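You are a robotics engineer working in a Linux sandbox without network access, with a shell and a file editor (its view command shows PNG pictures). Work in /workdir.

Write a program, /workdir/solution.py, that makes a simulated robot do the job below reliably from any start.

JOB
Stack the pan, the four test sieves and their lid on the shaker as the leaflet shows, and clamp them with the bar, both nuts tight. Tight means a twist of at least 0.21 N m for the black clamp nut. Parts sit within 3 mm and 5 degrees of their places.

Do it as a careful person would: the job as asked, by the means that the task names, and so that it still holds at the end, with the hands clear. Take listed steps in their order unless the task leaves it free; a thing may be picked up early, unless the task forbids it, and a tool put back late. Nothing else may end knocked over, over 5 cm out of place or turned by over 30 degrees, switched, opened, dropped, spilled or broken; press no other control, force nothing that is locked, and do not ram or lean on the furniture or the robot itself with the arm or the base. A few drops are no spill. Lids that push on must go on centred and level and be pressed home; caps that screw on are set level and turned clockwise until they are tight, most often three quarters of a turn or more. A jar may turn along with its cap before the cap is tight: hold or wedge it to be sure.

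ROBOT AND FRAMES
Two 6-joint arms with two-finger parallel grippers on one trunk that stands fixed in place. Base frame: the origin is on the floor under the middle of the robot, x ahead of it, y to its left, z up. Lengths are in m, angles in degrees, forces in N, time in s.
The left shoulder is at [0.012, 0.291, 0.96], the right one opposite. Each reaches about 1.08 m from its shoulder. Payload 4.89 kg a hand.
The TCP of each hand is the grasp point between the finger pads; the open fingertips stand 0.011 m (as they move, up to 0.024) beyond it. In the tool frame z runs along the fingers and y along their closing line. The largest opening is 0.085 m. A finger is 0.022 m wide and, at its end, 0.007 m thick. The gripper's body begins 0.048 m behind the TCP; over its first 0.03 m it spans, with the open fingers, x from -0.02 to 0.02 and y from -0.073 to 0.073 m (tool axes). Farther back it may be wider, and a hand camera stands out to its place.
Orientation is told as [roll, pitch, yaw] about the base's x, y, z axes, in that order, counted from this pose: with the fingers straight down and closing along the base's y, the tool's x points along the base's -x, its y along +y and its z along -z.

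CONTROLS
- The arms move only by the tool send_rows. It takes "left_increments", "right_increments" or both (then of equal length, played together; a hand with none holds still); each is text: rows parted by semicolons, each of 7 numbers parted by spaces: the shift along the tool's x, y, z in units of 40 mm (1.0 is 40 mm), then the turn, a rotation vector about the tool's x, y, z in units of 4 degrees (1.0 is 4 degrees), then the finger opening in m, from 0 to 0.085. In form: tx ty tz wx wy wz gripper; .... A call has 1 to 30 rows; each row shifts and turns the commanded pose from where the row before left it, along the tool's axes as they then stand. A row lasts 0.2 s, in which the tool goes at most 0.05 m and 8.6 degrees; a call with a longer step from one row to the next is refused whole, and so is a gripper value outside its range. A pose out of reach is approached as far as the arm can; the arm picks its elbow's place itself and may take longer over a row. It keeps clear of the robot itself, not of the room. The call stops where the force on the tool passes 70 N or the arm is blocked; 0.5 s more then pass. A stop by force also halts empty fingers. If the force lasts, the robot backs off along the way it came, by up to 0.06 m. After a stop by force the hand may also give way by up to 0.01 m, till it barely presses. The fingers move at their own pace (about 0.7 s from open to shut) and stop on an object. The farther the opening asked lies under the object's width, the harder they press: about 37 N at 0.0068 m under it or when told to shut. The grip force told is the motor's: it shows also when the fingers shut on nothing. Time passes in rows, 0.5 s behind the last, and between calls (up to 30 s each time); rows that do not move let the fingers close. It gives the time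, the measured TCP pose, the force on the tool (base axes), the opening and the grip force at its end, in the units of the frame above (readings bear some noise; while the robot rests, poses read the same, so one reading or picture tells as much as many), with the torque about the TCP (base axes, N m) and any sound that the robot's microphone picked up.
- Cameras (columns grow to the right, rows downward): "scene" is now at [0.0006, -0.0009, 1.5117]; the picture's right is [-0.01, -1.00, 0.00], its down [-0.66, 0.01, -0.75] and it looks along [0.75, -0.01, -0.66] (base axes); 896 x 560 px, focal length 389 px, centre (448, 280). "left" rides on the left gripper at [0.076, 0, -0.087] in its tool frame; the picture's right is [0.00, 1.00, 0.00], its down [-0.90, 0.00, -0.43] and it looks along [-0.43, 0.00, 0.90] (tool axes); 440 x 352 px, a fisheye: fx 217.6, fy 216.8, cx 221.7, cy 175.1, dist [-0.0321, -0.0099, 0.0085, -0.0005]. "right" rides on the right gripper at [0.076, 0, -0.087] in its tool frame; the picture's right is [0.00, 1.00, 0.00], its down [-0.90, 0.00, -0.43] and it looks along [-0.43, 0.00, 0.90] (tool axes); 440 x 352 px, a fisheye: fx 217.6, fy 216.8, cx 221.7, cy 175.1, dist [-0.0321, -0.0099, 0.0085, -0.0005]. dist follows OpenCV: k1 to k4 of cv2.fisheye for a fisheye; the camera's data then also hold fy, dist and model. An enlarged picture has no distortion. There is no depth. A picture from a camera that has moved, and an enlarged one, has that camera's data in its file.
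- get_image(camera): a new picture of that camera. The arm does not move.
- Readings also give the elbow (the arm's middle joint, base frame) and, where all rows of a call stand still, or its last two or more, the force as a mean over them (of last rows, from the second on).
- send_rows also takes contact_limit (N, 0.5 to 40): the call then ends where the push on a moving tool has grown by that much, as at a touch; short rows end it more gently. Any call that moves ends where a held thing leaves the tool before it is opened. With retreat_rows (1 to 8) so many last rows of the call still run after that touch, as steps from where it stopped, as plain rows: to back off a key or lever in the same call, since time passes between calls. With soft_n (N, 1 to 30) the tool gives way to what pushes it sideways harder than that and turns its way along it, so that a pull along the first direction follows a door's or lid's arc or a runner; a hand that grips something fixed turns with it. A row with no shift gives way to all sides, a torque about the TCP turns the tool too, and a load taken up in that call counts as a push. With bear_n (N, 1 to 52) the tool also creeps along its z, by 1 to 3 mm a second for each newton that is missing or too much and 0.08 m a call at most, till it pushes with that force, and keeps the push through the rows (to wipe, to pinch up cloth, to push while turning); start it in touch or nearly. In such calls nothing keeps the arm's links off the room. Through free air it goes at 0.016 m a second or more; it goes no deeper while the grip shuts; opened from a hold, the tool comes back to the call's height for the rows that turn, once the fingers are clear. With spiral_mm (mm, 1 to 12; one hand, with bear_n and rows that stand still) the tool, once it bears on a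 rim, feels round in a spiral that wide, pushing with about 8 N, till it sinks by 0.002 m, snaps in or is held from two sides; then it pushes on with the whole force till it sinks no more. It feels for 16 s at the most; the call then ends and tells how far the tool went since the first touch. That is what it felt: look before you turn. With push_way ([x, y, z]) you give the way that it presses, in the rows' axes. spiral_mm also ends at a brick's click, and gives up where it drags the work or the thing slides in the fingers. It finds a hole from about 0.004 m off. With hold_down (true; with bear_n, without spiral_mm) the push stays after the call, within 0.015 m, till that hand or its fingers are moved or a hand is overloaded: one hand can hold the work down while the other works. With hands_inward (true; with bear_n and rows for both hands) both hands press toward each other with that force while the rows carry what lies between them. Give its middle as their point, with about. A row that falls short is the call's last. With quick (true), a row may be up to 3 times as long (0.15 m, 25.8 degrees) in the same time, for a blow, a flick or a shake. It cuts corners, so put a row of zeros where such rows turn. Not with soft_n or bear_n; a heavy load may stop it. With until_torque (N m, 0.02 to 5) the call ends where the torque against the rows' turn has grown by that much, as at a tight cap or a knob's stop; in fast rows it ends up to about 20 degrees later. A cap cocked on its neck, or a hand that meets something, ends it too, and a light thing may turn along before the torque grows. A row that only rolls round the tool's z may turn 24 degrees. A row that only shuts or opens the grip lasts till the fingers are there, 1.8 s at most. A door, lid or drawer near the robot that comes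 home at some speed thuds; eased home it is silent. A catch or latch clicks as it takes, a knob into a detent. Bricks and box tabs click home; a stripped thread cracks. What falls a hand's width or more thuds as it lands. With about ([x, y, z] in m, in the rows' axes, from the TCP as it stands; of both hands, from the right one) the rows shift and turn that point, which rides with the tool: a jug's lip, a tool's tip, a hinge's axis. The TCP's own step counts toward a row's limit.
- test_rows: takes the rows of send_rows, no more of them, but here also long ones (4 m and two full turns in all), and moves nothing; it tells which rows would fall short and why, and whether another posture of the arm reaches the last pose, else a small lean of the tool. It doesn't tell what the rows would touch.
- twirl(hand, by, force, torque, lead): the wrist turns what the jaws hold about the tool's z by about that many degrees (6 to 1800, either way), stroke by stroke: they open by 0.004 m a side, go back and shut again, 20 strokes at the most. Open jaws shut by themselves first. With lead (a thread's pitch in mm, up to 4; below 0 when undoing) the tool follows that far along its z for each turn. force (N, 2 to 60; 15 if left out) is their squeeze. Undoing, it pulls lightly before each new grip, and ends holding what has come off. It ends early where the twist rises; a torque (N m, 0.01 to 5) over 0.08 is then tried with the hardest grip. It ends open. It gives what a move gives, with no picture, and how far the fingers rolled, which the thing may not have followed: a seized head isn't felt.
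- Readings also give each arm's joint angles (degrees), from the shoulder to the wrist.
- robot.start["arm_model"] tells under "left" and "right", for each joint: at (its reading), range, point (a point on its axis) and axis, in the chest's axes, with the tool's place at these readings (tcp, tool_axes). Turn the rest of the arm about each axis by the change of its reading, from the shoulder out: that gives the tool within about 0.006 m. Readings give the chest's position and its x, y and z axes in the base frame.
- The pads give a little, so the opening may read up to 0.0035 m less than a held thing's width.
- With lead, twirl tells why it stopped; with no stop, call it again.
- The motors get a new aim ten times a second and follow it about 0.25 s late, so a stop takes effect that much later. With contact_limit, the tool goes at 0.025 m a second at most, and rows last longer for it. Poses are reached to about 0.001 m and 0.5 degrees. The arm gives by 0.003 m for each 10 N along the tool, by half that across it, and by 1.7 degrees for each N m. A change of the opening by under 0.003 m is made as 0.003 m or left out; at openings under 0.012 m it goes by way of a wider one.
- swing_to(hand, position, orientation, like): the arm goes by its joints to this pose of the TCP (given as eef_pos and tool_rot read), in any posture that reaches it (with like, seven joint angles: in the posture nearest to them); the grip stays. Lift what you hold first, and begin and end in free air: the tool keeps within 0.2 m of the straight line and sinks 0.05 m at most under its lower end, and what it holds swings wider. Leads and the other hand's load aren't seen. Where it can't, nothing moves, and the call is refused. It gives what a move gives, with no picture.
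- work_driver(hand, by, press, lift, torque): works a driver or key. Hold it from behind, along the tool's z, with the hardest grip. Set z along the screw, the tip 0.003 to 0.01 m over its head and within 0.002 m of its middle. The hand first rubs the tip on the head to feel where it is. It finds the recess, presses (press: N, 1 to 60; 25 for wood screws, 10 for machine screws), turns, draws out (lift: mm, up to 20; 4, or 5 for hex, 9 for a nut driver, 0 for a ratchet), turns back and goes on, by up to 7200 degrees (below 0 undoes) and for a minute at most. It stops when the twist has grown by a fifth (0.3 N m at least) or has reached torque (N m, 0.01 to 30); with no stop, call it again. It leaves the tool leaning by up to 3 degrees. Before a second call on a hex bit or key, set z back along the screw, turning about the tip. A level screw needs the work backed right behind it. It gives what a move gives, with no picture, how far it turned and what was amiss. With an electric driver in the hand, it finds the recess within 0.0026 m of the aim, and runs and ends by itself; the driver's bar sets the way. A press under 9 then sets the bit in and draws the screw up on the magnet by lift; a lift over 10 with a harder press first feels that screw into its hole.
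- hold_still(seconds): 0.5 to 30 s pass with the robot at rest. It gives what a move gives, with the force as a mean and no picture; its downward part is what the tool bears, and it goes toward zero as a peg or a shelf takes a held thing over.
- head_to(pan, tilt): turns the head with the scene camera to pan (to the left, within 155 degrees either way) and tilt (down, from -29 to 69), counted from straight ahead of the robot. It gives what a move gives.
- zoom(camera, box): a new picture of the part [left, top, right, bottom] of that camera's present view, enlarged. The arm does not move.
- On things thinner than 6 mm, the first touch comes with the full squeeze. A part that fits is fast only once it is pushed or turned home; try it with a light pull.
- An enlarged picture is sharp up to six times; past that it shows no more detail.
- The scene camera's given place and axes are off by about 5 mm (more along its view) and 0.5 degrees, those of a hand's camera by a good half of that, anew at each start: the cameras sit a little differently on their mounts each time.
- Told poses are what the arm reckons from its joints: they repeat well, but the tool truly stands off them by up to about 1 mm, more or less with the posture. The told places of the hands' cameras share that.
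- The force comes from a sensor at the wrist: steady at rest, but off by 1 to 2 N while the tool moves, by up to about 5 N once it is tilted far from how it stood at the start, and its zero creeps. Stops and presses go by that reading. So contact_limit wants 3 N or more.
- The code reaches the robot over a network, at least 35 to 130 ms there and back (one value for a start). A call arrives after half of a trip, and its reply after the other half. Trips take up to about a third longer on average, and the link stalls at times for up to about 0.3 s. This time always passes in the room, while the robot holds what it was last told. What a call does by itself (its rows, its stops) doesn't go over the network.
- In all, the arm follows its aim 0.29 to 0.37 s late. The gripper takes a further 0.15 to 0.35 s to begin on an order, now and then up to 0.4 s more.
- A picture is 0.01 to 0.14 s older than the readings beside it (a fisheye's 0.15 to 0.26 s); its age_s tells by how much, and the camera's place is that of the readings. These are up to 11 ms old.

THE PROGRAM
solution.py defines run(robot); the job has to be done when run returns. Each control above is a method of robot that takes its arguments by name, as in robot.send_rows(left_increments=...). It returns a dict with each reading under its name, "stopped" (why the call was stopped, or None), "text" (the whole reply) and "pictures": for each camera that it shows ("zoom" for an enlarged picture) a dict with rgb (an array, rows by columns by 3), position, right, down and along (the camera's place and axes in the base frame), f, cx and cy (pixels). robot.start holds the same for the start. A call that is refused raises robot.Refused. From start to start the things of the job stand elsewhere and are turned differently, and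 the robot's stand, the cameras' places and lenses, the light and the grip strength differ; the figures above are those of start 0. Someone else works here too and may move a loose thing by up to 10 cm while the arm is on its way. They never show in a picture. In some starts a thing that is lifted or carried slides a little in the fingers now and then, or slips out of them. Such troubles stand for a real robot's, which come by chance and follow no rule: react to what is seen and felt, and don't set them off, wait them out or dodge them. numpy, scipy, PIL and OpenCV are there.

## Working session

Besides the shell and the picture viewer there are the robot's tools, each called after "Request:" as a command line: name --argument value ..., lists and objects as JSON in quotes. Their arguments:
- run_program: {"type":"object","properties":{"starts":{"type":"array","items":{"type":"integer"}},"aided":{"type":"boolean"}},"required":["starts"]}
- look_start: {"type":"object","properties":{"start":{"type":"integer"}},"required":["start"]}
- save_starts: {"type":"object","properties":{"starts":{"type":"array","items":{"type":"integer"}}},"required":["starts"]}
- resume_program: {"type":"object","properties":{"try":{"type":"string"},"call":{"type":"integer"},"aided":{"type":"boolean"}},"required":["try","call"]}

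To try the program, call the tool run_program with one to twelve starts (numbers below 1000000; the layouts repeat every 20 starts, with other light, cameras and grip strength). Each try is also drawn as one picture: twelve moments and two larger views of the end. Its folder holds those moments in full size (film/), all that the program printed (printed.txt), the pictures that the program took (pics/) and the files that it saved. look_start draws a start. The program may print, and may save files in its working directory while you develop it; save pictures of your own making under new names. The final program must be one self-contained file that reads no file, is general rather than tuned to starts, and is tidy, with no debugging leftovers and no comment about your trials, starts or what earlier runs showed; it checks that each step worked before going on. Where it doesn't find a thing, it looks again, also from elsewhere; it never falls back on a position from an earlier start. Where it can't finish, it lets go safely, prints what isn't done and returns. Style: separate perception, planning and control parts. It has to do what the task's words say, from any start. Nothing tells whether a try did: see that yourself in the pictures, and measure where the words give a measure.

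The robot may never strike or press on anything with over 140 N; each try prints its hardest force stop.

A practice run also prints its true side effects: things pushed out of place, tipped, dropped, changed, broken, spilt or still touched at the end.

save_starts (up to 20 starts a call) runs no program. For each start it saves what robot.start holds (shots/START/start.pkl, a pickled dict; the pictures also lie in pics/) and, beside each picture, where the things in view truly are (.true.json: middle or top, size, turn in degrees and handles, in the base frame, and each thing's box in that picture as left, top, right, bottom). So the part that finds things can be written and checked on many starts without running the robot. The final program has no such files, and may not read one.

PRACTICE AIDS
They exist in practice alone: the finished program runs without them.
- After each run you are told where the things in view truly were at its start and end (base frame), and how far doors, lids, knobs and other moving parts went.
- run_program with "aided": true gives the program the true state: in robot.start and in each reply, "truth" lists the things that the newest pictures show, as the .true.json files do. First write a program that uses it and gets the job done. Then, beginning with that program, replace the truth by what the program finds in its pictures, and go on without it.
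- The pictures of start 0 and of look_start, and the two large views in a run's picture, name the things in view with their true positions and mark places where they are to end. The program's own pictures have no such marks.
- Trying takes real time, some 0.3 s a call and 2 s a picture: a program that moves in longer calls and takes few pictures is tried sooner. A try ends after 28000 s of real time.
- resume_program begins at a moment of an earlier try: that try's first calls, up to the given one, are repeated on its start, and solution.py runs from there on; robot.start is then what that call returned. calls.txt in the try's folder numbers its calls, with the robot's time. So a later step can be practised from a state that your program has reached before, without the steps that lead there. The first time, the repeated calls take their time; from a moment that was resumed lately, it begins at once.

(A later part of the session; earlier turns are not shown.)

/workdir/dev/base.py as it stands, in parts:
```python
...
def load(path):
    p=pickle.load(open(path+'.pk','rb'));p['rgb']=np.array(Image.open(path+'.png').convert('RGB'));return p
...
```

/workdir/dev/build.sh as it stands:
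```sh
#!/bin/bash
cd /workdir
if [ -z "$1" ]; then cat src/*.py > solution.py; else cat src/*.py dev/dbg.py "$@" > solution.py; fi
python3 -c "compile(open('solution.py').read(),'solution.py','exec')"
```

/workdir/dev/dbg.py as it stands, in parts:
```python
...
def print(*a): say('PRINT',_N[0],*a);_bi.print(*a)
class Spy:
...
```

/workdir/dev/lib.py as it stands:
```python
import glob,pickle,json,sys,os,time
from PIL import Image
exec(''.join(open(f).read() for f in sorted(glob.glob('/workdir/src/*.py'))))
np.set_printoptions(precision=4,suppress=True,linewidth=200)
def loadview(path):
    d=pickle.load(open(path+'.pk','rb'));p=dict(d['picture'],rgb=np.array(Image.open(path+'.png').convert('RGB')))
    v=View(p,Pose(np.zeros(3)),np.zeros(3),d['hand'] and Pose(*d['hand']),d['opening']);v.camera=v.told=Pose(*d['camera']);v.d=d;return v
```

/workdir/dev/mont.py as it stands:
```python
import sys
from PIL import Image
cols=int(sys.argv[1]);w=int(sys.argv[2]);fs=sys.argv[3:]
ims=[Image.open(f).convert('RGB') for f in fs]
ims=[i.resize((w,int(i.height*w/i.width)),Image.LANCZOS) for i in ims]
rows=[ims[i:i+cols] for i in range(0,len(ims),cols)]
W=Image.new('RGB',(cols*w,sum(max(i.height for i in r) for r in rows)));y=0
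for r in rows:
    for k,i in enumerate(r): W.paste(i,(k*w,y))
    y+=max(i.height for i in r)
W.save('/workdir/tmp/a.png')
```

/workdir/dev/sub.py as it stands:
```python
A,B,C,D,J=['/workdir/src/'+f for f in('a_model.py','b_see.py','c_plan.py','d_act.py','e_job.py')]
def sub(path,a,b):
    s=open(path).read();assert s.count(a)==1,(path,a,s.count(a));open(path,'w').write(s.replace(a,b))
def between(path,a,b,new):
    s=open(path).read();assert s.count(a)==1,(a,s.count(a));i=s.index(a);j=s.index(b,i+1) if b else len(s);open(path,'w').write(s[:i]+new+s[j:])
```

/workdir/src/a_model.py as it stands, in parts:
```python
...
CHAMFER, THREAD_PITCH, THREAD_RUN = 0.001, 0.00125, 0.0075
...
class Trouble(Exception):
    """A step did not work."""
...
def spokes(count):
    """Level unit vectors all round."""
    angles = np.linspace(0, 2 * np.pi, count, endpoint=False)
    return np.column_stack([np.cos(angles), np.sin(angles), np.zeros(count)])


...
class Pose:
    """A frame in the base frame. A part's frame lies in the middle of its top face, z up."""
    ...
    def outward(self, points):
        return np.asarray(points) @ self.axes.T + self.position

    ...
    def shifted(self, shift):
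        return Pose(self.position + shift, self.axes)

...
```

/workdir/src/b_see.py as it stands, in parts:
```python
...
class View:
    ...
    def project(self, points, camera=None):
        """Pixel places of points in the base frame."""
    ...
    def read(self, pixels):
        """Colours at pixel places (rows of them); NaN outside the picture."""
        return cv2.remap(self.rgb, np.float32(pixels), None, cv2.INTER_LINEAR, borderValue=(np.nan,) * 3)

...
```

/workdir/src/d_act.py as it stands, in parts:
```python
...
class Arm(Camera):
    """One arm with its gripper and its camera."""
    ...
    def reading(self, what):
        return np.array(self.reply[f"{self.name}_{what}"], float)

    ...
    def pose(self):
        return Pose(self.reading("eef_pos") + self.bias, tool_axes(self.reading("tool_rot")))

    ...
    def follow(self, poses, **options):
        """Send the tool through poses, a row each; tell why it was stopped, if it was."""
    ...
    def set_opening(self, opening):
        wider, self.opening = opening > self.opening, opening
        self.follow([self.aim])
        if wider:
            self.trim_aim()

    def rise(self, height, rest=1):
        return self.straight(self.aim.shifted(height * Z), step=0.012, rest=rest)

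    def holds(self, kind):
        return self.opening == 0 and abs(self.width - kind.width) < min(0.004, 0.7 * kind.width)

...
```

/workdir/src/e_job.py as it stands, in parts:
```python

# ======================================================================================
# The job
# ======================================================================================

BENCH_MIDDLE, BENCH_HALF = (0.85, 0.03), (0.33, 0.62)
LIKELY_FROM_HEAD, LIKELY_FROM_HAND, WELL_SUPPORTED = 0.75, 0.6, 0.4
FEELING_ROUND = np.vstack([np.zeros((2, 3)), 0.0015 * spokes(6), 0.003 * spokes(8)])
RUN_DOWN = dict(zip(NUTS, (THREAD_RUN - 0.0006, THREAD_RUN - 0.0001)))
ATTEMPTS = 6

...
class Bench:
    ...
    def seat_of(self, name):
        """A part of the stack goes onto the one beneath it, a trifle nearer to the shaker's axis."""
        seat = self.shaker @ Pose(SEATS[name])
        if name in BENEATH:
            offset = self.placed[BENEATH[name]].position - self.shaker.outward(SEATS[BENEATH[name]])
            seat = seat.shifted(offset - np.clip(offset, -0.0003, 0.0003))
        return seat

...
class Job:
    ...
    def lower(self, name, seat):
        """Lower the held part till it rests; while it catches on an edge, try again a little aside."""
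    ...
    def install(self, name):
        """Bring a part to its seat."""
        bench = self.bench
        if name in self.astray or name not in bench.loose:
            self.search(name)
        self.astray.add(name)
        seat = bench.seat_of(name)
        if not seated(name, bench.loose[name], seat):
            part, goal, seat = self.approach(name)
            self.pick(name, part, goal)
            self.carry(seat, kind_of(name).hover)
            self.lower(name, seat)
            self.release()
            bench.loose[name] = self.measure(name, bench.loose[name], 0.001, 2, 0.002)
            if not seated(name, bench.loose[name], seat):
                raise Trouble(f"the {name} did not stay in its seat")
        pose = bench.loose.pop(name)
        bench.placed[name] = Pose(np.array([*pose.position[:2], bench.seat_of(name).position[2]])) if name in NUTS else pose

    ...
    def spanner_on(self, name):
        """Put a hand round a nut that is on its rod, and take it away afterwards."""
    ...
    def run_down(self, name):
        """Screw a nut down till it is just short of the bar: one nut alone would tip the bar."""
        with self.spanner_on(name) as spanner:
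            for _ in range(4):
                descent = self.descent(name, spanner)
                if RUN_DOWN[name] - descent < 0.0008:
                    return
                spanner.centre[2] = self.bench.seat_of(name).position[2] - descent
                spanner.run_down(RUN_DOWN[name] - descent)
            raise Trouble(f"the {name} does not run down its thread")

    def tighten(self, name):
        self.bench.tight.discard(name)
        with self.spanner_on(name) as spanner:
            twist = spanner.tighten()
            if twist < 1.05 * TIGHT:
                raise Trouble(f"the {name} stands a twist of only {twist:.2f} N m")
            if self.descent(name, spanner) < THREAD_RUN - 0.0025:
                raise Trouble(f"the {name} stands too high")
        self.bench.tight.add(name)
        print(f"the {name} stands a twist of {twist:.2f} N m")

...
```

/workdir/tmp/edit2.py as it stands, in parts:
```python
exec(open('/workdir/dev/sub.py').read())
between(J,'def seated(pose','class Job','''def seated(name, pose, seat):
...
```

View /workdir/tmp/a.png

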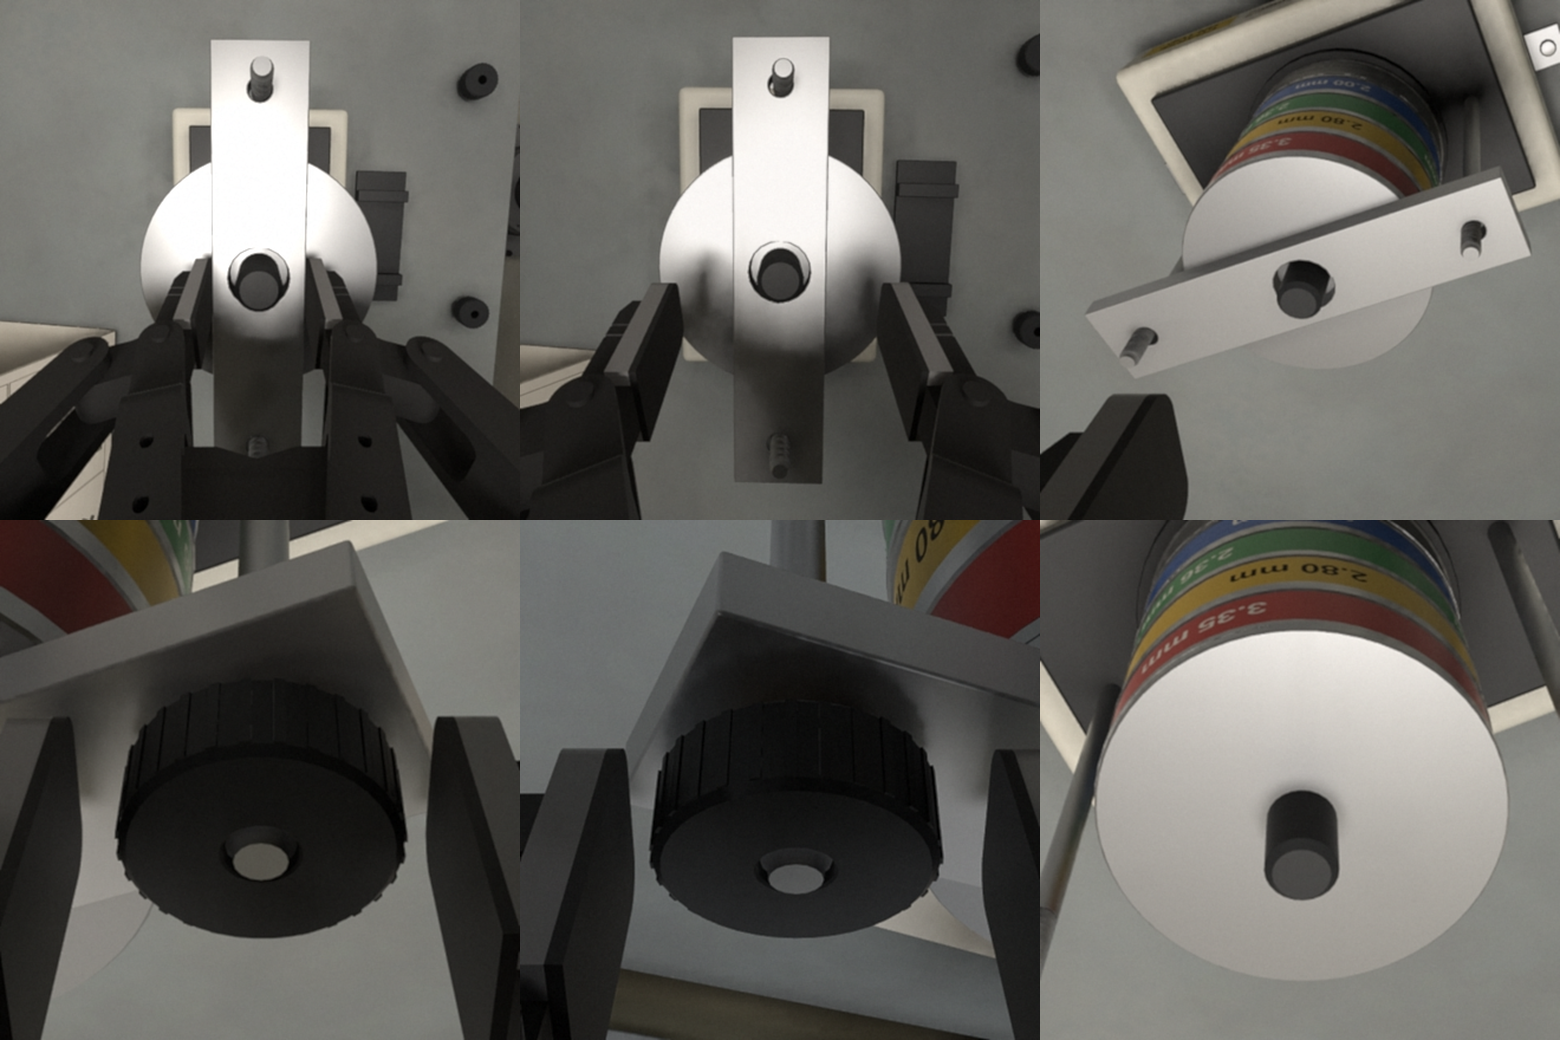

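```bash
cd /workdir && sed -n '/== run_down nut left/,/DESCENT 274/p' runs/017_start30/log.txt | cut -c1-170 | tail -22; sed -n '/== run_down nut right/,/DESCENT 400/p' runs/017_start30/log.txt | cut -c1-170 | tail -58; python3 - <<'EOF'
import pickle
d=pickle.load(open('/workdir/runs/017_start30/v372_nut0.pk','rb'))
for t in d['truth']: print(t)
EOF
```

```text
 #254 526.7 send l n1  [0.8716, 0.1188, 0.9694] [0.0, -9.9, 48.4] F [0.1, 0.0, -0.4] T [-0.01, 0.01, 0.04] w 0.0307 18.0 
 #255 531.2 send l n19  [0.8755, 0.1283, 0.9686] [0.1, -9.5, -93.4] F [3.0, 8.4, 0.1] T [0.24, -0.01, 0.05] w 0.0307 18.1 
 #256 533.2 send l n1  [0.8755, 0.1283, 0.9686] [0.1, -9.5, -93.4] F [-0.2, 0.1, 0.2] T [0.0, -0.01, 0.01] w 0.0425 0.1 
 #257 537.7 send l n19  [0.8714, 0.1184, 0.969] [-0.2, -10.0, 48.6] F [-0.2, -0.3, -0.7] T [0.05, -0.01, 0.05] w 0.0425 0.1 
 #258 539.2 send l n1  [0.8711, 0.1187, 0.9691] [-0.2, -10.0, 48.7] F [-1.1, 3.1, 0.0] T [-0.04, -0.06, 0.04] w 0.0317 17.3 
 #259 543.8 send l n19  [0.8754, 0.1275, 0.9684] [-0.1, -9.7, -93.3] F [3.6, 7.3, 0.1] T [0.1, 0.11, 0.07] w 0.0312 18.5 
 #260 545.9 send l n1  [0.8754, 0.1275, 0.9684] [-0.1, -9.7, -93.3] F [0.1, 0.6, -0.2] T [-0.09, 0.01, 0.02] w 0.0425 0.1 
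 #261 550.4 send l n19  [0.8718, 0.1194, 0.9684] [-0.4, -9.9, 48.7] F [-0.6, -0.3, -0.3] T [0.04, -0.07, 0.04] w 0.0425 0.2 
 #262 552.0 send l n1  [0.8718, 0.1194, 0.9684] [-0.4, -9.9, 48.7] F [-0.1, -0.4, -0.3] T [0.06, -0.04, 0.04] w 0.0319 17.4 
 #263 556.5 send l n19  [0.8755, 0.1277, 0.9676] [0.0, -9.8, -93.3] F [3.4, 6.2, -0.2] T [0.16, -0.02, 0.06] w 0.0319 17.6 
 #264 558.0 send l n1  [0.8755, 0.1277, 0.9676] [0.0, -9.8, -93.3] F [-0.4, -0.1, -0.2] T [-0.01, -0.06, 0.01] w 0.042 0.0 
 #265 562.6 send l n19  [0.8721, 0.1191, 0.9677] [-0.3, -10.0, 48.9] F [0.2, 0.3, -0.4] T [-0.06, 0.03, 0.04] w 0.042 0.0 
 #266 564.1 send l n1  [0.8718, 0.1193, 0.9677] [-0.2, -10.0, 48.9] F [0.1, 0.2, -0.1] T [-0.03, 0.01, 0.04] w 0.0319 17.6 
 #267 568.8 send l n19  [0.8754, 0.1277, 0.9672] [0.1, -10.1, -93.4] F [2.9, 3.6, 0.1] T [0.01, 0.06, 0.06] w 0.0319 17.3 
 #268 570.5 send l n1  [0.8754, 0.1277, 0.9672] [0.1, -10.1, -93.5] F [-0.1, 0.3, 0.3] T [-0.04, -0.03, 0.02] w 0.042 0.0 
 #269 575.0 send l n19  [0.8715, 0.1203, 0.9672] [-0.1, -9.7, 48.7] F [0.2, 0.0, -0.3] T [-0.01, 0.02, 0.06] w 0.042 0.0 
 #270 576.5 send l n1  [0.8722, 0.1195, 0.9672] [-0.3, -9.7, 48.7] F [-0.4, 0.1, 0.2] T [-0.1, -0.05, 0.01] w 0.0312 18.0 
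 #271 581.1 send l n19  [0.8753, 0.1258, 0.9673] [0.1, -9.9, -93.0] F [3.4, 4.7, -0.1] T [-0.09, -0.11, 0.33] w 0.0312 17.7 
 #272 582.9 send l n1  [0.8753, 0.1259, 0.9672] [0.1, -9.9, -93.1] F [0.2, 0.7, -0.3] T [-0.1, 0.05, 0.01] w 0.0425 0.0 
 #273 585.7 send l n10  [0.8717, 0.1236, 0.9672] [-0.4, -10.1, -22.5] F [0.3, 0.0, -0.5] T [-0.02, 0.05, 0.03] w 0.0425 0.0 
  fit 274 nut at [0.8743 0.1225 0.9567] d [-0.9 -0.5  0.8] [0. 0. 0.] lean 0.0 sup 0.68 err [-0.7 -1.5 -0.3] tilt 0
DESCENT 274 nut left 6.47
 #346 762.4 send r n1  [0.8699, -0.0187, 0.9707] [0.0, -20.2, -36.7] F [0.7, 0.6, -0.2] T [-0.08, 0.09, -0.06] w 0.0425 0.1 
 #347 766.4 send r n16  [0.8753, -0.0288, 0.9711] [-0.2, -19.9, 82.0] F [0.8, 0.3, 0.2] T [-0.01, 0.08, 0.03] w 0.0425 0.0 
 #348 767.7 send r n1  [0.8742, -0.0283, 0.9714] [0.1, -19.9, 81.9] F [-2.9, -1.1, 0.4] T [0.09, 0.05, 0.02] w 0.0307 18.5 
 #349 771.6 send r n16  [0.8708, -0.02, 0.9703] [-0.2, -20.2, -36.8] F [-1.3, -5.0, 0.8] T [0.0, 0.05, 0.01] w 0.0307 18.3 
 #350 773.4 send r n1  [0.8707, -0.02, 0.9703] [-0.2, -20.2, -36.9] F [0.3, 0.0, 0.2] T [0.02, 0.05, -0.02] w 0.0425 0.2 
 #351 777.3 send r n16  [0.8753, -0.0278, 0.9709] [0.2, -19.7, 81.7] F [0.5, 0.5, 0.4] T [-0.06, 0.05, 0.01] w 0.0425 0.1 
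 #352 778.6 send r n1  [0.8742, -0.0277, 0.9708] [0.2, -19.8, 81.8] F [-1.6, 2.1, 1.3] T [0.04, 0.23, -0.01] w 0.0307 17.8 
 #353 782.6 send r n16  [0.8712, -0.0204, 0.9702] [0.0, -20.0, -36.7] F [-1.6, -3.7, 1.2] T [0.02, -0.03, 0.02] w 0.0307 18.1 
 #354 784.3 send r n1  [0.8712, -0.0205, 0.9702] [0.0, -20.0, -36.8] F [-0.6, 0.2, 0.9] T [-0.02, -0.05, 0.0] w 0.0425 0.0 
 #355 788.2 send r n16  [0.8743, -0.0282, 0.97] [-0.1, -20.0, 82.0] F [-0.1, 0.0, 0.7] T [0.0, -0.04, -0.02] w 0.0425 0.1 
 #356 789.8 send r n1  [0.8741, -0.0281, 0.9701] [0.1, -20.0, 82.0] F [-2.8, -0.6, 0.1] T [0.06, 0.08, 0.01] w 0.0312 18.1 
 #357 793.7 send r n16  [0.8708, -0.0204, 0.9691] [-0.2, -20.1, -36.6] F [-2.1, -4.8, 0.7] T [0.05, 0.01, 0.01] w 0.0307 18.1 
 #358 795.4 send r n1  [0.8707, -0.0205, 0.9691] [-0.2, -20.1, -36.7] F [-0.4, -0.4, 0.7] T [0.07, -0.02, 0.02] w 0.0425 0.0 
 #359 799.4 send r n16  [0.8749, -0.0281, 0.9702] [-0.1, -19.8, 82.0] F [-0.4, -0.5, 0.6] T [0.07, -0.09, -0.01] w 0.0425 0.0 
 #360 800.9 send r n1  [0.8743, -0.0276, 0.9703] [0.1, -19.7, 81.9] F [-3.4, -0.6, 0.7] T [0.03, 0.01, 0.03] w 0.0307 18.2 
 #361 804.8 send r n16  [0.8711, -0.0204, 0.9694] [-0.1, -20.0, -36.7] F [-1.5, -4.4, 1.3] T [0.1, 0.09, 0.05] w 0.0307 17.5 
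 #362 806.5 send r n1  [0.8711, -0.0204, 0.9695] [-0.1, -20.0, -36.8] F [-0.3, -0.4, 0.7] T [0.08, 0.0, 0.03] w 0.0425 0.1 
 #363 810.5 send r n16  [0.8751, -0.0283, 0.9695] [-0.2, -20.0, 82.1] F [0.3, 0.3, 0.2] T [-0.01, 0.02, 0.0] w 0.0425 0.0 
 #364 812.0 send r n1  [0.8743, -0.0281, 0.9694] [0.1, -20.0, 82.1] F [-2.4, -1.0, 0.4] T [0.11, 0.11, 0.04] w 0.0307 17.9 
 #365 815.9 send r n16  [0.8712, -0.02, 0.9686] [-0.6, -20.2, -36.2] F [-1.2, -4.6, 0.9] T [-0.1, -0.03, 0.23] w 0.0317 17.0 
 #366 817.7 send r n1  [0.8711, -0.0201, 0.9686] [-0.6, -20.2, -36.2] F [-0.4, 0.3, 0.9] T [-0.02, 0.0, -0.01] w 0.042 0.1 
 #367 821.6 send r n16  [0.8743, -0.0283, 0.9691] [-0.2, -20.1, 82.0] F [0.6, -0.3, 0.4] T [0.05, 0.08, 0.03] w 0.042 0.0 
 #368 822.9 send r n1  [0.8739, -0.0282, 0.9692] [-0.1, -20.1, 82.0] F [-3.6, -1.3, 0.5] T [0.09, 0.04, 0.04] w 0.0317 17.3 
 #369 826.9 send r n16  [0.8706, -0.0201, 0.9681] [0.1, -20.2, -36.4] F [-2.4, -5.1, -0.1] T [-0.17, -0.05, 0.24] w 0.0317 17.2 
 #370 828.6 send r n1  [0.8706, -0.0202, 0.9681] [0.1, -20.2, -36.4] F [-0.6, 0.2, -0.1] T [-0.02, -0.06, 0.01] w 0.042 0.1 
 #371 831.1 send r n9  [0.8691, -0.0237, 0.9682] [-0.1, -20.1, 22.6] F [0.3, 0.6, 0.6] T [-0.07, 0.07, -0.01] w 0.042 0.0 
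  fit 372 nut at [ 0.8735 -0.0254  0.9562] d [-0.9  0.5  0.8] [0. 0. 0.] lean 0.0 sup 0.61 err [-1.5 -1.4 -0.8] tilt 0
DESCENT 372 nut right 6.20
 #373 834.0 send r n9  [0.8735, -0.0276, 0.969] [0.0, -20.1, 80.4] F [0.4, 0.0, 0.8] T [0.0, 0.04, 0.01] w 0.042 0.1 
 #374 835.5 send r n1  [0.8739, -0.0276, 0.969] [-0.1, -20.1, 80.4] F [4.4, 0.7, 0.5] T [0.09, 0.03, -0.02] w 0.0319 17.8 
 #375 839.5 send r n16  [0.8699, -0.0197, 0.9696] [-0.1, -20.1, -34.7] F [-1.7, -5.6, 1.2] T [-0.04, -0.07, 0.25] w 0.0317 16.8 
 #376 841.2 send r n1  [0.8699, -0.0198, 0.9696] [-0.1, -20.1, -34.7] F [-0.5, -0.1, -0.1] T [0.02, -0.06, 0.0] w 0.0415 0.1 
 #377 845.3 send r n16  [0.8744, -0.0285, 0.9692] [-0.1, -20.5, 80.4] F [0.4, 0.0, -0.3] T [0.04, 0.02, 0.01] w 0.0415 0.0 
 #378 846.6 send r n1  [0.8738, -0.0282, 0.9693] [-0.1, -20.0, 80.4] F [0.4, 0.2, -0.1] T [0.07, 0.02, 0.01] w 0.0319 17.9 
 #379 850.5 send r n16  [0.8706, -0.0202, 0.9689] [-0.2, -20.2, -35.2] F [-1.7, -5.3, 0.7] T [-0.1, 0.17, 0.22] w 0.0317 17.1 
 #380 852.3 send r n1  [0.8706, -0.0203, 0.9689] [-0.3, -20.2, -35.2] F [-0.1, 0.0, 0.8] T [0.01, 0.03, -0.02] w 0.0415 0.1 
 #381 856.2 send r n16  [0.8746, -0.0277, 0.9691] [0.2, -19.9, 80.0] F [0.2, -0.3, -0.1] T [0.08, 0.0, 0.0] w 0.0415 0.0 
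 #382 857.5 send r n1  [0.8742, -0.0277, 0.9691] [0.1, -20.0, 80.1] F [-2.8, -0.8, -0.3] T [0.12, 0.15, 0.0] w 0.0319 18.2 
 #383 861.5 send r n16  [0.8709, -0.0203, 0.9682] [-0.3, -20.4, -34.9] F [-0.4, -4.9, 1.2] T [-0.09, 0.03, 0.27] w 0.0317 16.7 
 #384 863.2 send r n1  [0.8709, -0.0204, 0.9681] [-0.3, -20.4, -35.0] F [-0.2, 0.0, 0.6] T [0.01, 0.0, -0.01] w 0.0415 0.1 
 #385 865.8 send r n9  [0.8694, -0.0239, 0.9678] [0.1, -20.2, 22.2] F [-0.5, 0.1, 0.0] T [0.02, -0.08, -0.01] w 0.0415 0.0 
  fit 386 nut at [ 0.8736 -0.0253  0.9563] d [-1.3  0.7  0.9] [0. 0. 0.] lean 0.0 sup 0.62 err [-1.4 -1.3 -0.7] tilt 0
DESCENT 386 nut right 6.16
 #387 868.6 send r n9  [0.8745, -0.0276, 0.9697] [0.0, -20.0, 82.2] F [0.5, -0.2, 0.2] T [0.05, 0.05, 0.02] w 0.0415 0.1 
 #388 870.3 send r n1  [0.8741, -0.0275, 0.9699] [0.0, -20.1, 82.2] F [0.8, -0.2, -0.2] T [0.12, 0.09, 0.03] w 0.0317 17.9 
 #389 874.2 send r n16  [0.8703, -0.0198, 0.9694] [0.0, -20.2, -37.1] F [-2.0, -4.5, 0.1] T [-0.08, 0.01, 0.24] w 0.0317 17.7 
 #390 876.0 send r n1  [0.8703, -0.0199, 0.9694] [0.0, -20.3, -37.1] F [-0.3, -0.2, 0.2] T [0.03, -0.03, 0.01] w 0.0415 0.0 
 #391 879.9 send r n16  [0.8747, -0.028, 0.9696] [-0.1, -20.0, 82.3] F [0.4, -0.6, -0.3] T [0.12, 0.01, 0.01] w 0.042 0.0 
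 #392 881.4 send r n1  [0.8742, -0.028, 0.9696] [0.1, -20.0, 82.3] F [-3.4, -1.4, 0.6] T [0.03, 0.03, 0.05] w 0.0317 17.2 
 #393 885.4 send r n16  [0.8714, -0.0206, 0.9688] [0.0, -20.2, -37.0] F [-1.7, -5.4, 0.8] T [-0.14, -0.05, 0.25] w 0.0317 17.1 
 #394 886.9 send r n1  [0.8714, -0.0206, 0.9689] [0.0, -20.2, -37.0] F [-0.5, 0.4, 1.2] T [-0.01, -0.01, -0.01] w 0.0415 0.1 
 #395 890.8 send r n16  [0.8744, -0.0287, 0.9693] [0.0, -20.3, 82.2] F [-0.3, 0.5, 0.1] T [-0.03, -0.06, -0.03] w 0.0415 0.1 
 #396 892.4 send r n1  [0.8741, -0.0286, 0.9692] [0.1, -20.3, 82.2] F [0.3, 0.5, 0.2] T [0.04, -0.03, 0.0] w 0.0317 17.6 
 #397 896.3 send r n16  [0.8706, -0.0202, 0.9679] [0.1, -20.3, -37.3] F [-0.3, -5.7, 0.0] T [-0.3, 0.01, 0.2] w 0.0317 17.5 
 #398 897.9 send r n1  [0.8706, -0.0203, 0.968] [0.1, -20.3, -37.3] F [-0.5, 0.6, 0.0] T [-0.08, -0.06, -0.02] w 0.0415 0.1 
 #399 900.4 send r n9  [0.8693, -0.0234, 0.9681] [0.4, -20.2, 22.4] F [0.7, -0.2, 0.2] T [0.04, 0.1, 0.01] w 0.0415 0.1 
  fit 400 nut at [ 0.8736 -0.0254  0.9563] d [-1.   0.9  0.9] [0. 0. 0.] lean 0.0 sup 0.62 err [-1.4 -1.4 -0.7] tilt 0
DESCENT 400 nut right 6.12
{'name': 'steel catch pan', 'centre': [0.876, 0.051, 0.81], 'size': [0.105, 0.105, 0.032], 'yaw': -95.0, 'tilt': 0, 'foot_top_z': [0.794, 0.826]}
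{'name': 'blue test sieve', 'centre': [0.876, 0.051, 0.835], 'size': [0.105, 0.105, 0.032], 'yaw': -111.0, 'tilt': 0, 'foot_top_z': [0.819, 0.851]}
{'name': 'green test sieve', 'centre': [0.876, 0.051, 0.86], 'size': [0.105, 0.105, 0.032], 'yaw': -72.0, 'tilt': 0, 'foot_top_z': [0.844, 0.876]}
{'name': 'yellow test sieve', 'centre': [0.875, 0.051, 0.885], 'size': [0.105, 0.105, 0.032], 'yaw': -113.0, 'tilt': 0, 'foot_top_z': [0.869, 0.901]}
{'name': 'red test sieve', 'centre': [0.875, 0.051, 0.91], 'size': [0.105, 0.105, 0.032], 'yaw': -85.0, 'tilt': 0, 'foot_top_z': [0.894, 0.926]}
{'name': 'sieve lid', 'centre': [0.875, 0.051, 0.936], 'size': [0.105, 0.105, 0.034], 'yaw': -67.0, 'tilt': 0, 'foot_top_z': [0.919, 0.953]}
{'name': 'clamp bar', 'centre': [0.875, 0.051, 0.935], 'size': [0.184, 0.038, 0.01], 'yaw': -90.0, 'tilt': 0, 'foot_top_z': [0.93, 0.94]}
{'name': 'black clamp nut', 'centre': [0.875, 0.124, 0.948], 'size': [0.032, 0.032, 0.017], 'yaw': -107.0, 'tilt': 0, 'foot_top_z': [0.94, 0.957]}
{'name': 'black clamp nut', 'centre': [0.875, -0.024, 0.948], 'size': [0.032, 0.032, 0.017], 'yaw': -104.0, 'tilt': 0, 'foot_top_z': [0.94, 0.957]}
{'name': 'bar rest', 'centre': [0.748, 0.062, 0.746], 'size': [0.14, 0.052, 0.013], 'yaw': -91.0, 'tilt': 0, 'foot_top_z': [0.74, 0.753]}
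```

```bash
cd /workdir && ls runs/017_start30/*rod*.png runs/017_start30/*sha*.png | tr '\n' ' '; python3 dev/mont.py 2 780 runs/017_start30/v168_rod0.png runs/017_start30/v168_rod1.png $(ls runs/017_start30/*sha1.png | head -2)
```

```text
runs/017_start30/v015_sha0.png runs/017_start30/v015_sha1.png runs/017_start30/v015_sha2.png runs/017_start30/v015_sha3.png runs/017_start30/v024_sha0.png runs/017_start30/v024_sha1.png runs/017_start30/v024_sha2.png runs/017_start30/v024_sha3.png runs/017_start30/v031_sha0.png runs/017_start30/v168_rod0.png runs/017_start30/v168_rod1.png runs/017_start30/v190_rod0.png runs/017_start30/v278_rod0.png 
```

View /workdir/tmp/a.png

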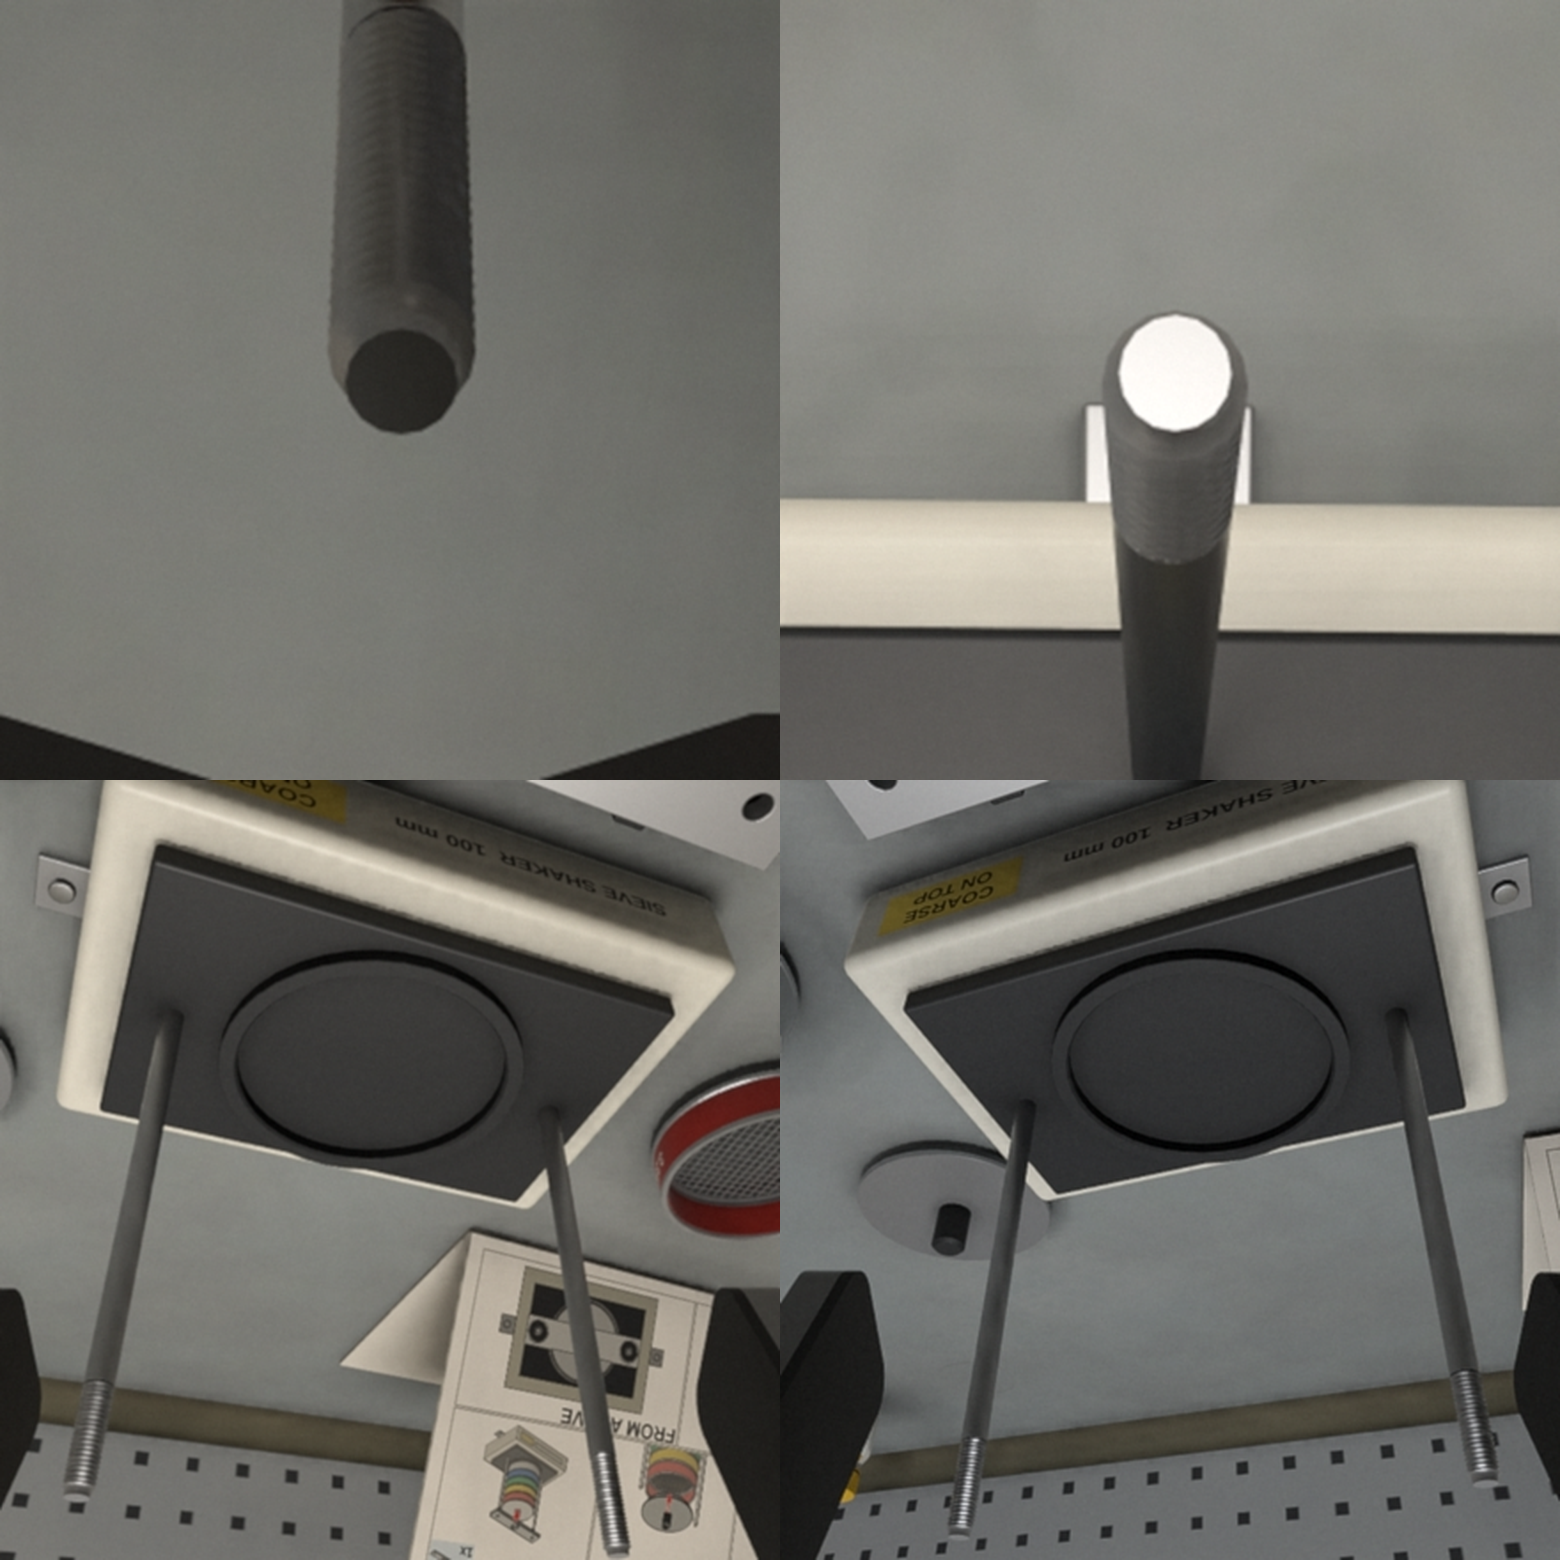

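```bash
cd /workdir && cat > tmp/edit3.py <<'EOF'
exec(open('/workdir/dev/sub.py').read())
between(J,'''        with self.spanner_on(name) as spanner:
            for _ in range(4):''','    def tighten(self, name)','''        with self.spanner_on(name) as spanner:
            descent = self.descent(name, spanner)
            for _ in range(2):
                if RUN_DOWN[name] - descent > 0.0008:
                    spanner.centre[2] = self.bench.seat_of(name).position[2] - descent
                    spanner.run_down(RUN_DOWN[name] - descent)
                    descent = self.descent(name, spanner)
            if descent < NEARLY_HOME:
                raise Trouble(f"the {name} does not run down its thread")

''')
sub(J,'< THREAD_RUN - 0.0025:','< NEARLY_HOME:')
sub(J,'ATTEMPTS = 6','NEARLY_HOME = THREAD_RUN - 0.0025\nATTEMPTS = 6')
sub(D,'''    def holds(self''','''    def work_down(self):
        """Press lightly and circle, so that what is held slips off any small ledge that bears it."""
        start = self.aim
        return self.follow([start.shifted(0.8 * offset - 0.002 * Z) for offset in (*FEELING_ROUND, 0 * Z, 0 * Z)] + [start])

    def holds(self''')
sub(J,'FEELING_ROUND = np.vstack([np.zeros((2, 3)), 0.0015 * spokes(6), 0.003 * spokes(8)])\n','')
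sub(D,'''# ======================================================================================


class Camera''','''# ======================================================================================

FEELING_ROUND = np.vstack([np.zeros((2, 3)), 0.0015 * spokes(6), 0.003 * spokes(8)])


class Camera''')
sub(J,'''            self.lower(name, seat)
''','''            self.lower(name, seat)
            if name == "bar":
                self.arm.work_down()
''')
EOF
python3 tmp/edit3.py
cat > dev/e11.py <<'EOF'

def run(robot):
    pics={}
    for c in('left',): pics.update(robot.get_image(camera=c)['pictures'])
    robot.start['pictures']=pics
    r=Spy(robot);a=Arm(r,'left');a.opening=0
    def tr(s):
        r.get_image(camera='left');_bi.print(s,[(t['centre'],t['tilt'],t['foot_top_z']) for t in r.truth if t['name'] in('clamp bar','sieve lid')],a.reading('force'),a.pose.position)
    tr('start');a.work_down();tr('worked');a.set_opening(.06);tr('open');a.rise(.03);tr('up')
EOF
dev/build.sh dev/e11.py; sed -n 178,183p runs/017_start30/calls.txt | cut -c1-150
python3 - <<'EOF'
exec(open('/workdir/dev/lib.py').read())
v=loadview('/workdir/runs/017_start30/v015_sha1');sh=Pose(*v.d['fit']);print(sh.position,v.rgb.shape)
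s=780/max(v.rgb.shape[:2])
for z in(.928,.930,.932,.957): print(z,[(v.project(np.array([*sh.outward([0,y,0])[:2],z])[None])[0]*s+[0,780]).round() for y in(-.074,.074)])
EOF
```

```text
178 340.3 s zoom
179 342.0 s send_rows
180 347.2 s send_rows
181 347.2 s zoom
182 349.9 s send_rows
183 351.8 s send_rows
[0.8752 0.0497 0.7918] (440, 440, 3)
0.928 [array([ 100., 1377.]), array([ 600., 1448.])]
0.93 [array([  98., 1384.]), array([ 601., 1454.])]
0.932 [array([  97., 1391.]), array([ 602., 1461.])]
0.957 [array([  76., 1491.]), array([ 616., 1550.])]
```

Request:
resume_program --try "017_start30" --call 180 --aided true

```text
start 30: the program ran to its end; ended at 356 s after 8 calls; force stops 0; side effects: none; picture: runs/018_start30/film.png
truly, at the start (base frame, m): steel catch pan middle [0.797, -0.156, 0.756], turned -95.0 degrees; blue test sieve middle [0.938, 0.452, 0.756], turned -111.0 degrees; green test sieve middle [0.905, -0.343, 0.756], turned -74.0 degrees; yellow test sieve middle [0.708, 0.312, 0.756], turned -109.0 degrees; red test sieve middle [0.906, 0.265, 0.756], turned -84.0 degrees; sieve lid middle [0.987, -0.134, 0.757], turned -67.0 degrees; clamp bar middle [0.748, 0.062, 0.758], turned -91.0 degrees; black clamp nut middle [0.646, 0.142, 0.748], turned 16.0 degrees; black clamp nut middle [0.658, -0.096, 0.748], turned 29.0 degrees; bar rest middle [0.748, 0.062, 0.746], turned -91.0 degrees
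truly, at the end (base frame, m): steel catch pan middle [0.876, 0.051, 0.81], turned -95.0 degrees; blue test sieve middle [0.876, 0.051, 0.835], turned -111.0 degrees; green test sieve middle [0.876, 0.051, 0.86], turned -72.0 degrees; yellow test sieve middle [0.875, 0.051, 0.885], turned -113.0 degrees; red test sieve middle [0.876, 0.051, 0.91], turned -85.0 degrees; sieve lid middle [0.876, 0.051, 0.936], turned -67.0 degrees; clamp bar middle [0.875, 0.051, 0.934], turned -90.0 degrees; black clamp nut middle [0.646, 0.142, 0.748], turned 16.0 degrees; black clamp nut middle [0.658, -0.096, 0.748], turned 29.0 degrees; bar rest middle [0.748, 0.062, 0.746], turned -91.0 degrees; leaflet middle [1.143, 0.37, 0.873], turned -94.0 degrees
start [([0.875, 0.051, 0.936], 0, [0.919, 0.953]), ([0.875, 0.051, 0.935], 0, [0.93, 0.94])] [0.3 1.3 2.9] [0.8756 0.0586 0.9552]
worked [([0.876, 0.051, 0.936], 0, [0.919, 0.953]), ([0.875, 0.051, 0.934], 0, [0.929, 0.939])] [ 0.7 -0.3  2. ] [0.8751 0.0585 0.9547]
open [([0.876, 0.051, 0.936], 0, [0.919, 0.953]), ([0.875, 0.051, 0.934], 0, [0.929, 0.939])] [-0.2  1.2 -0.2] [0.8751 0.0584 0.9547]
up [([0.876, 0.051, 0.936], 0, [0.919, 0.953]), ([0.875, 0.051, 0.934], 0, [0.929, 0.939])] [ 0.   1.6 -1. ] [0.8751 0.059  0.9836]
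```

```bash
cd /workdir && dev/build.sh /dev/null
```

```text
(no output)
```

Request:
run_program --starts '[31,32]' --aided true

```text
start 31: the program ran to its end; ended at 1005 s after 434 calls; force stops 0; side effects: none; picture: runs/019_start31/film.png
truly, at the start (base frame, m): steel catch pan middle [0.802, -0.173, 0.756], turned -91.0 degrees; blue test sieve middle [0.934, 0.412, 0.756], turned -108.0 degrees; green test sieve middle [0.897, -0.322, 0.756], turned -102.0 degrees; yellow test sieve middle [0.775, 0.411, 0.756], turned -99.0 degrees; red test sieve middle [0.891, 0.266, 0.756], turned -81.0 degrees; sieve lid middle [0.997, -0.156, 0.757], turned -62.0 degrees; clamp bar middle [0.728, 0.037, 0.758], turned -91.0 degrees; black clamp nut middle [0.67, 0.144, 0.748], turned 3.0 degrees; black clamp nut middle [0.657, -0.049, 0.748], turned -20.0 degrees; bar rest middle [0.728, 0.037, 0.746], turned -91.0 degrees
truly, at the end (base frame, m): steel catch pan middle [0.876, 0.049, 0.81], turned -90.0 degrees; blue test sieve middle [0.876, 0.048, 0.835], turned -110.0 degrees; green test sieve middle [0.876, 0.048, 0.86], turned -105.0 degrees; yellow test sieve middle [0.876, 0.049, 0.885], turned -102.0 degrees; red test sieve middle [0.876, 0.051, 0.91], turned -80.0 degrees; sieve lid middle [0.877, 0.05, 0.936], turned -62.0 degrees; clamp bar middle [0.876, 0.05, 0.934], turned -90.0 degrees; black clamp nut middle [0.875, 0.124, 0.947], turned -39.0 degrees; black clamp nut middle [0.875, -0.024, 0.947], turned -46.0 degrees
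the nut left stands a twist of 0.33 N m
the nut right stands a twist of 0.34 N m
the nut left stands a twist of 0.38 N m
The stack is clamped.

start 32: the program ran to its end; ended at 1037 s after 476 calls; force stops 0; side effects: none; picture: runs/019_start32/film.png
truly, at the start (base frame, m): steel catch pan middle [0.798, -0.161, 0.756], turned -82.0 degrees; blue test sieve middle [0.904, 0.426, 0.756], turned -93.0 degrees; green test sieve middle [0.788, -0.324, 0.756], turned -100.0 degrees; yellow test sieve middle [0.714, 0.375, 0.756], turned -103.0 degrees; red test sieve middle [0.873, 0.288, 0.756], turned -95.0 degrees; sieve lid middle [0.945, -0.193, 0.757], turned -121.0 degrees; clamp bar middle [0.696, 0.028, 0.758], turned -118.0 degrees; black clamp nut middle [0.756, 0.203, 0.748], turned 25.0 degrees; black clamp nut middle [0.671, -0.105, 0.748], turned -10.0 degrees; bar rest middle [0.696, 0.028, 0.746], turned -118.0 degrees
truly, at the end (base frame, m): steel catch pan middle [0.876, 0.051, 0.81], turned -81.0 degrees; blue test sieve middle [0.876, 0.051, 0.835], turned -92.0 degrees; green test sieve middle [0.876, 0.051, 0.86], turned -101.0 degrees; yellow test sieve middle [0.876, 0.051, 0.885], turned -101.0 degrees; red test sieve middle [0.875, 0.05, 0.91], turned -96.0 degrees; sieve lid middle [0.875, 0.049, 0.936], turned -121.0 degrees; clamp bar middle [0.875, 0.05, 0.934], turned -90.0 degrees; black clamp nut middle [0.875, 0.124, 0.947], turned -30.0 degrees; black clamp nut middle [0.875, -0.024, 0.947], turned -41.0 degrees
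the left hand did not get there: stopped in row 5 (left hand): the held thing left the tool; the commanded pose is now the measured one; trying again
the nut left stands a twist of 0.47 N m
the nut right stands a twist of 0.51 N m
the nut left stands a twist of 0.49 N m
The stack is clamped.
```

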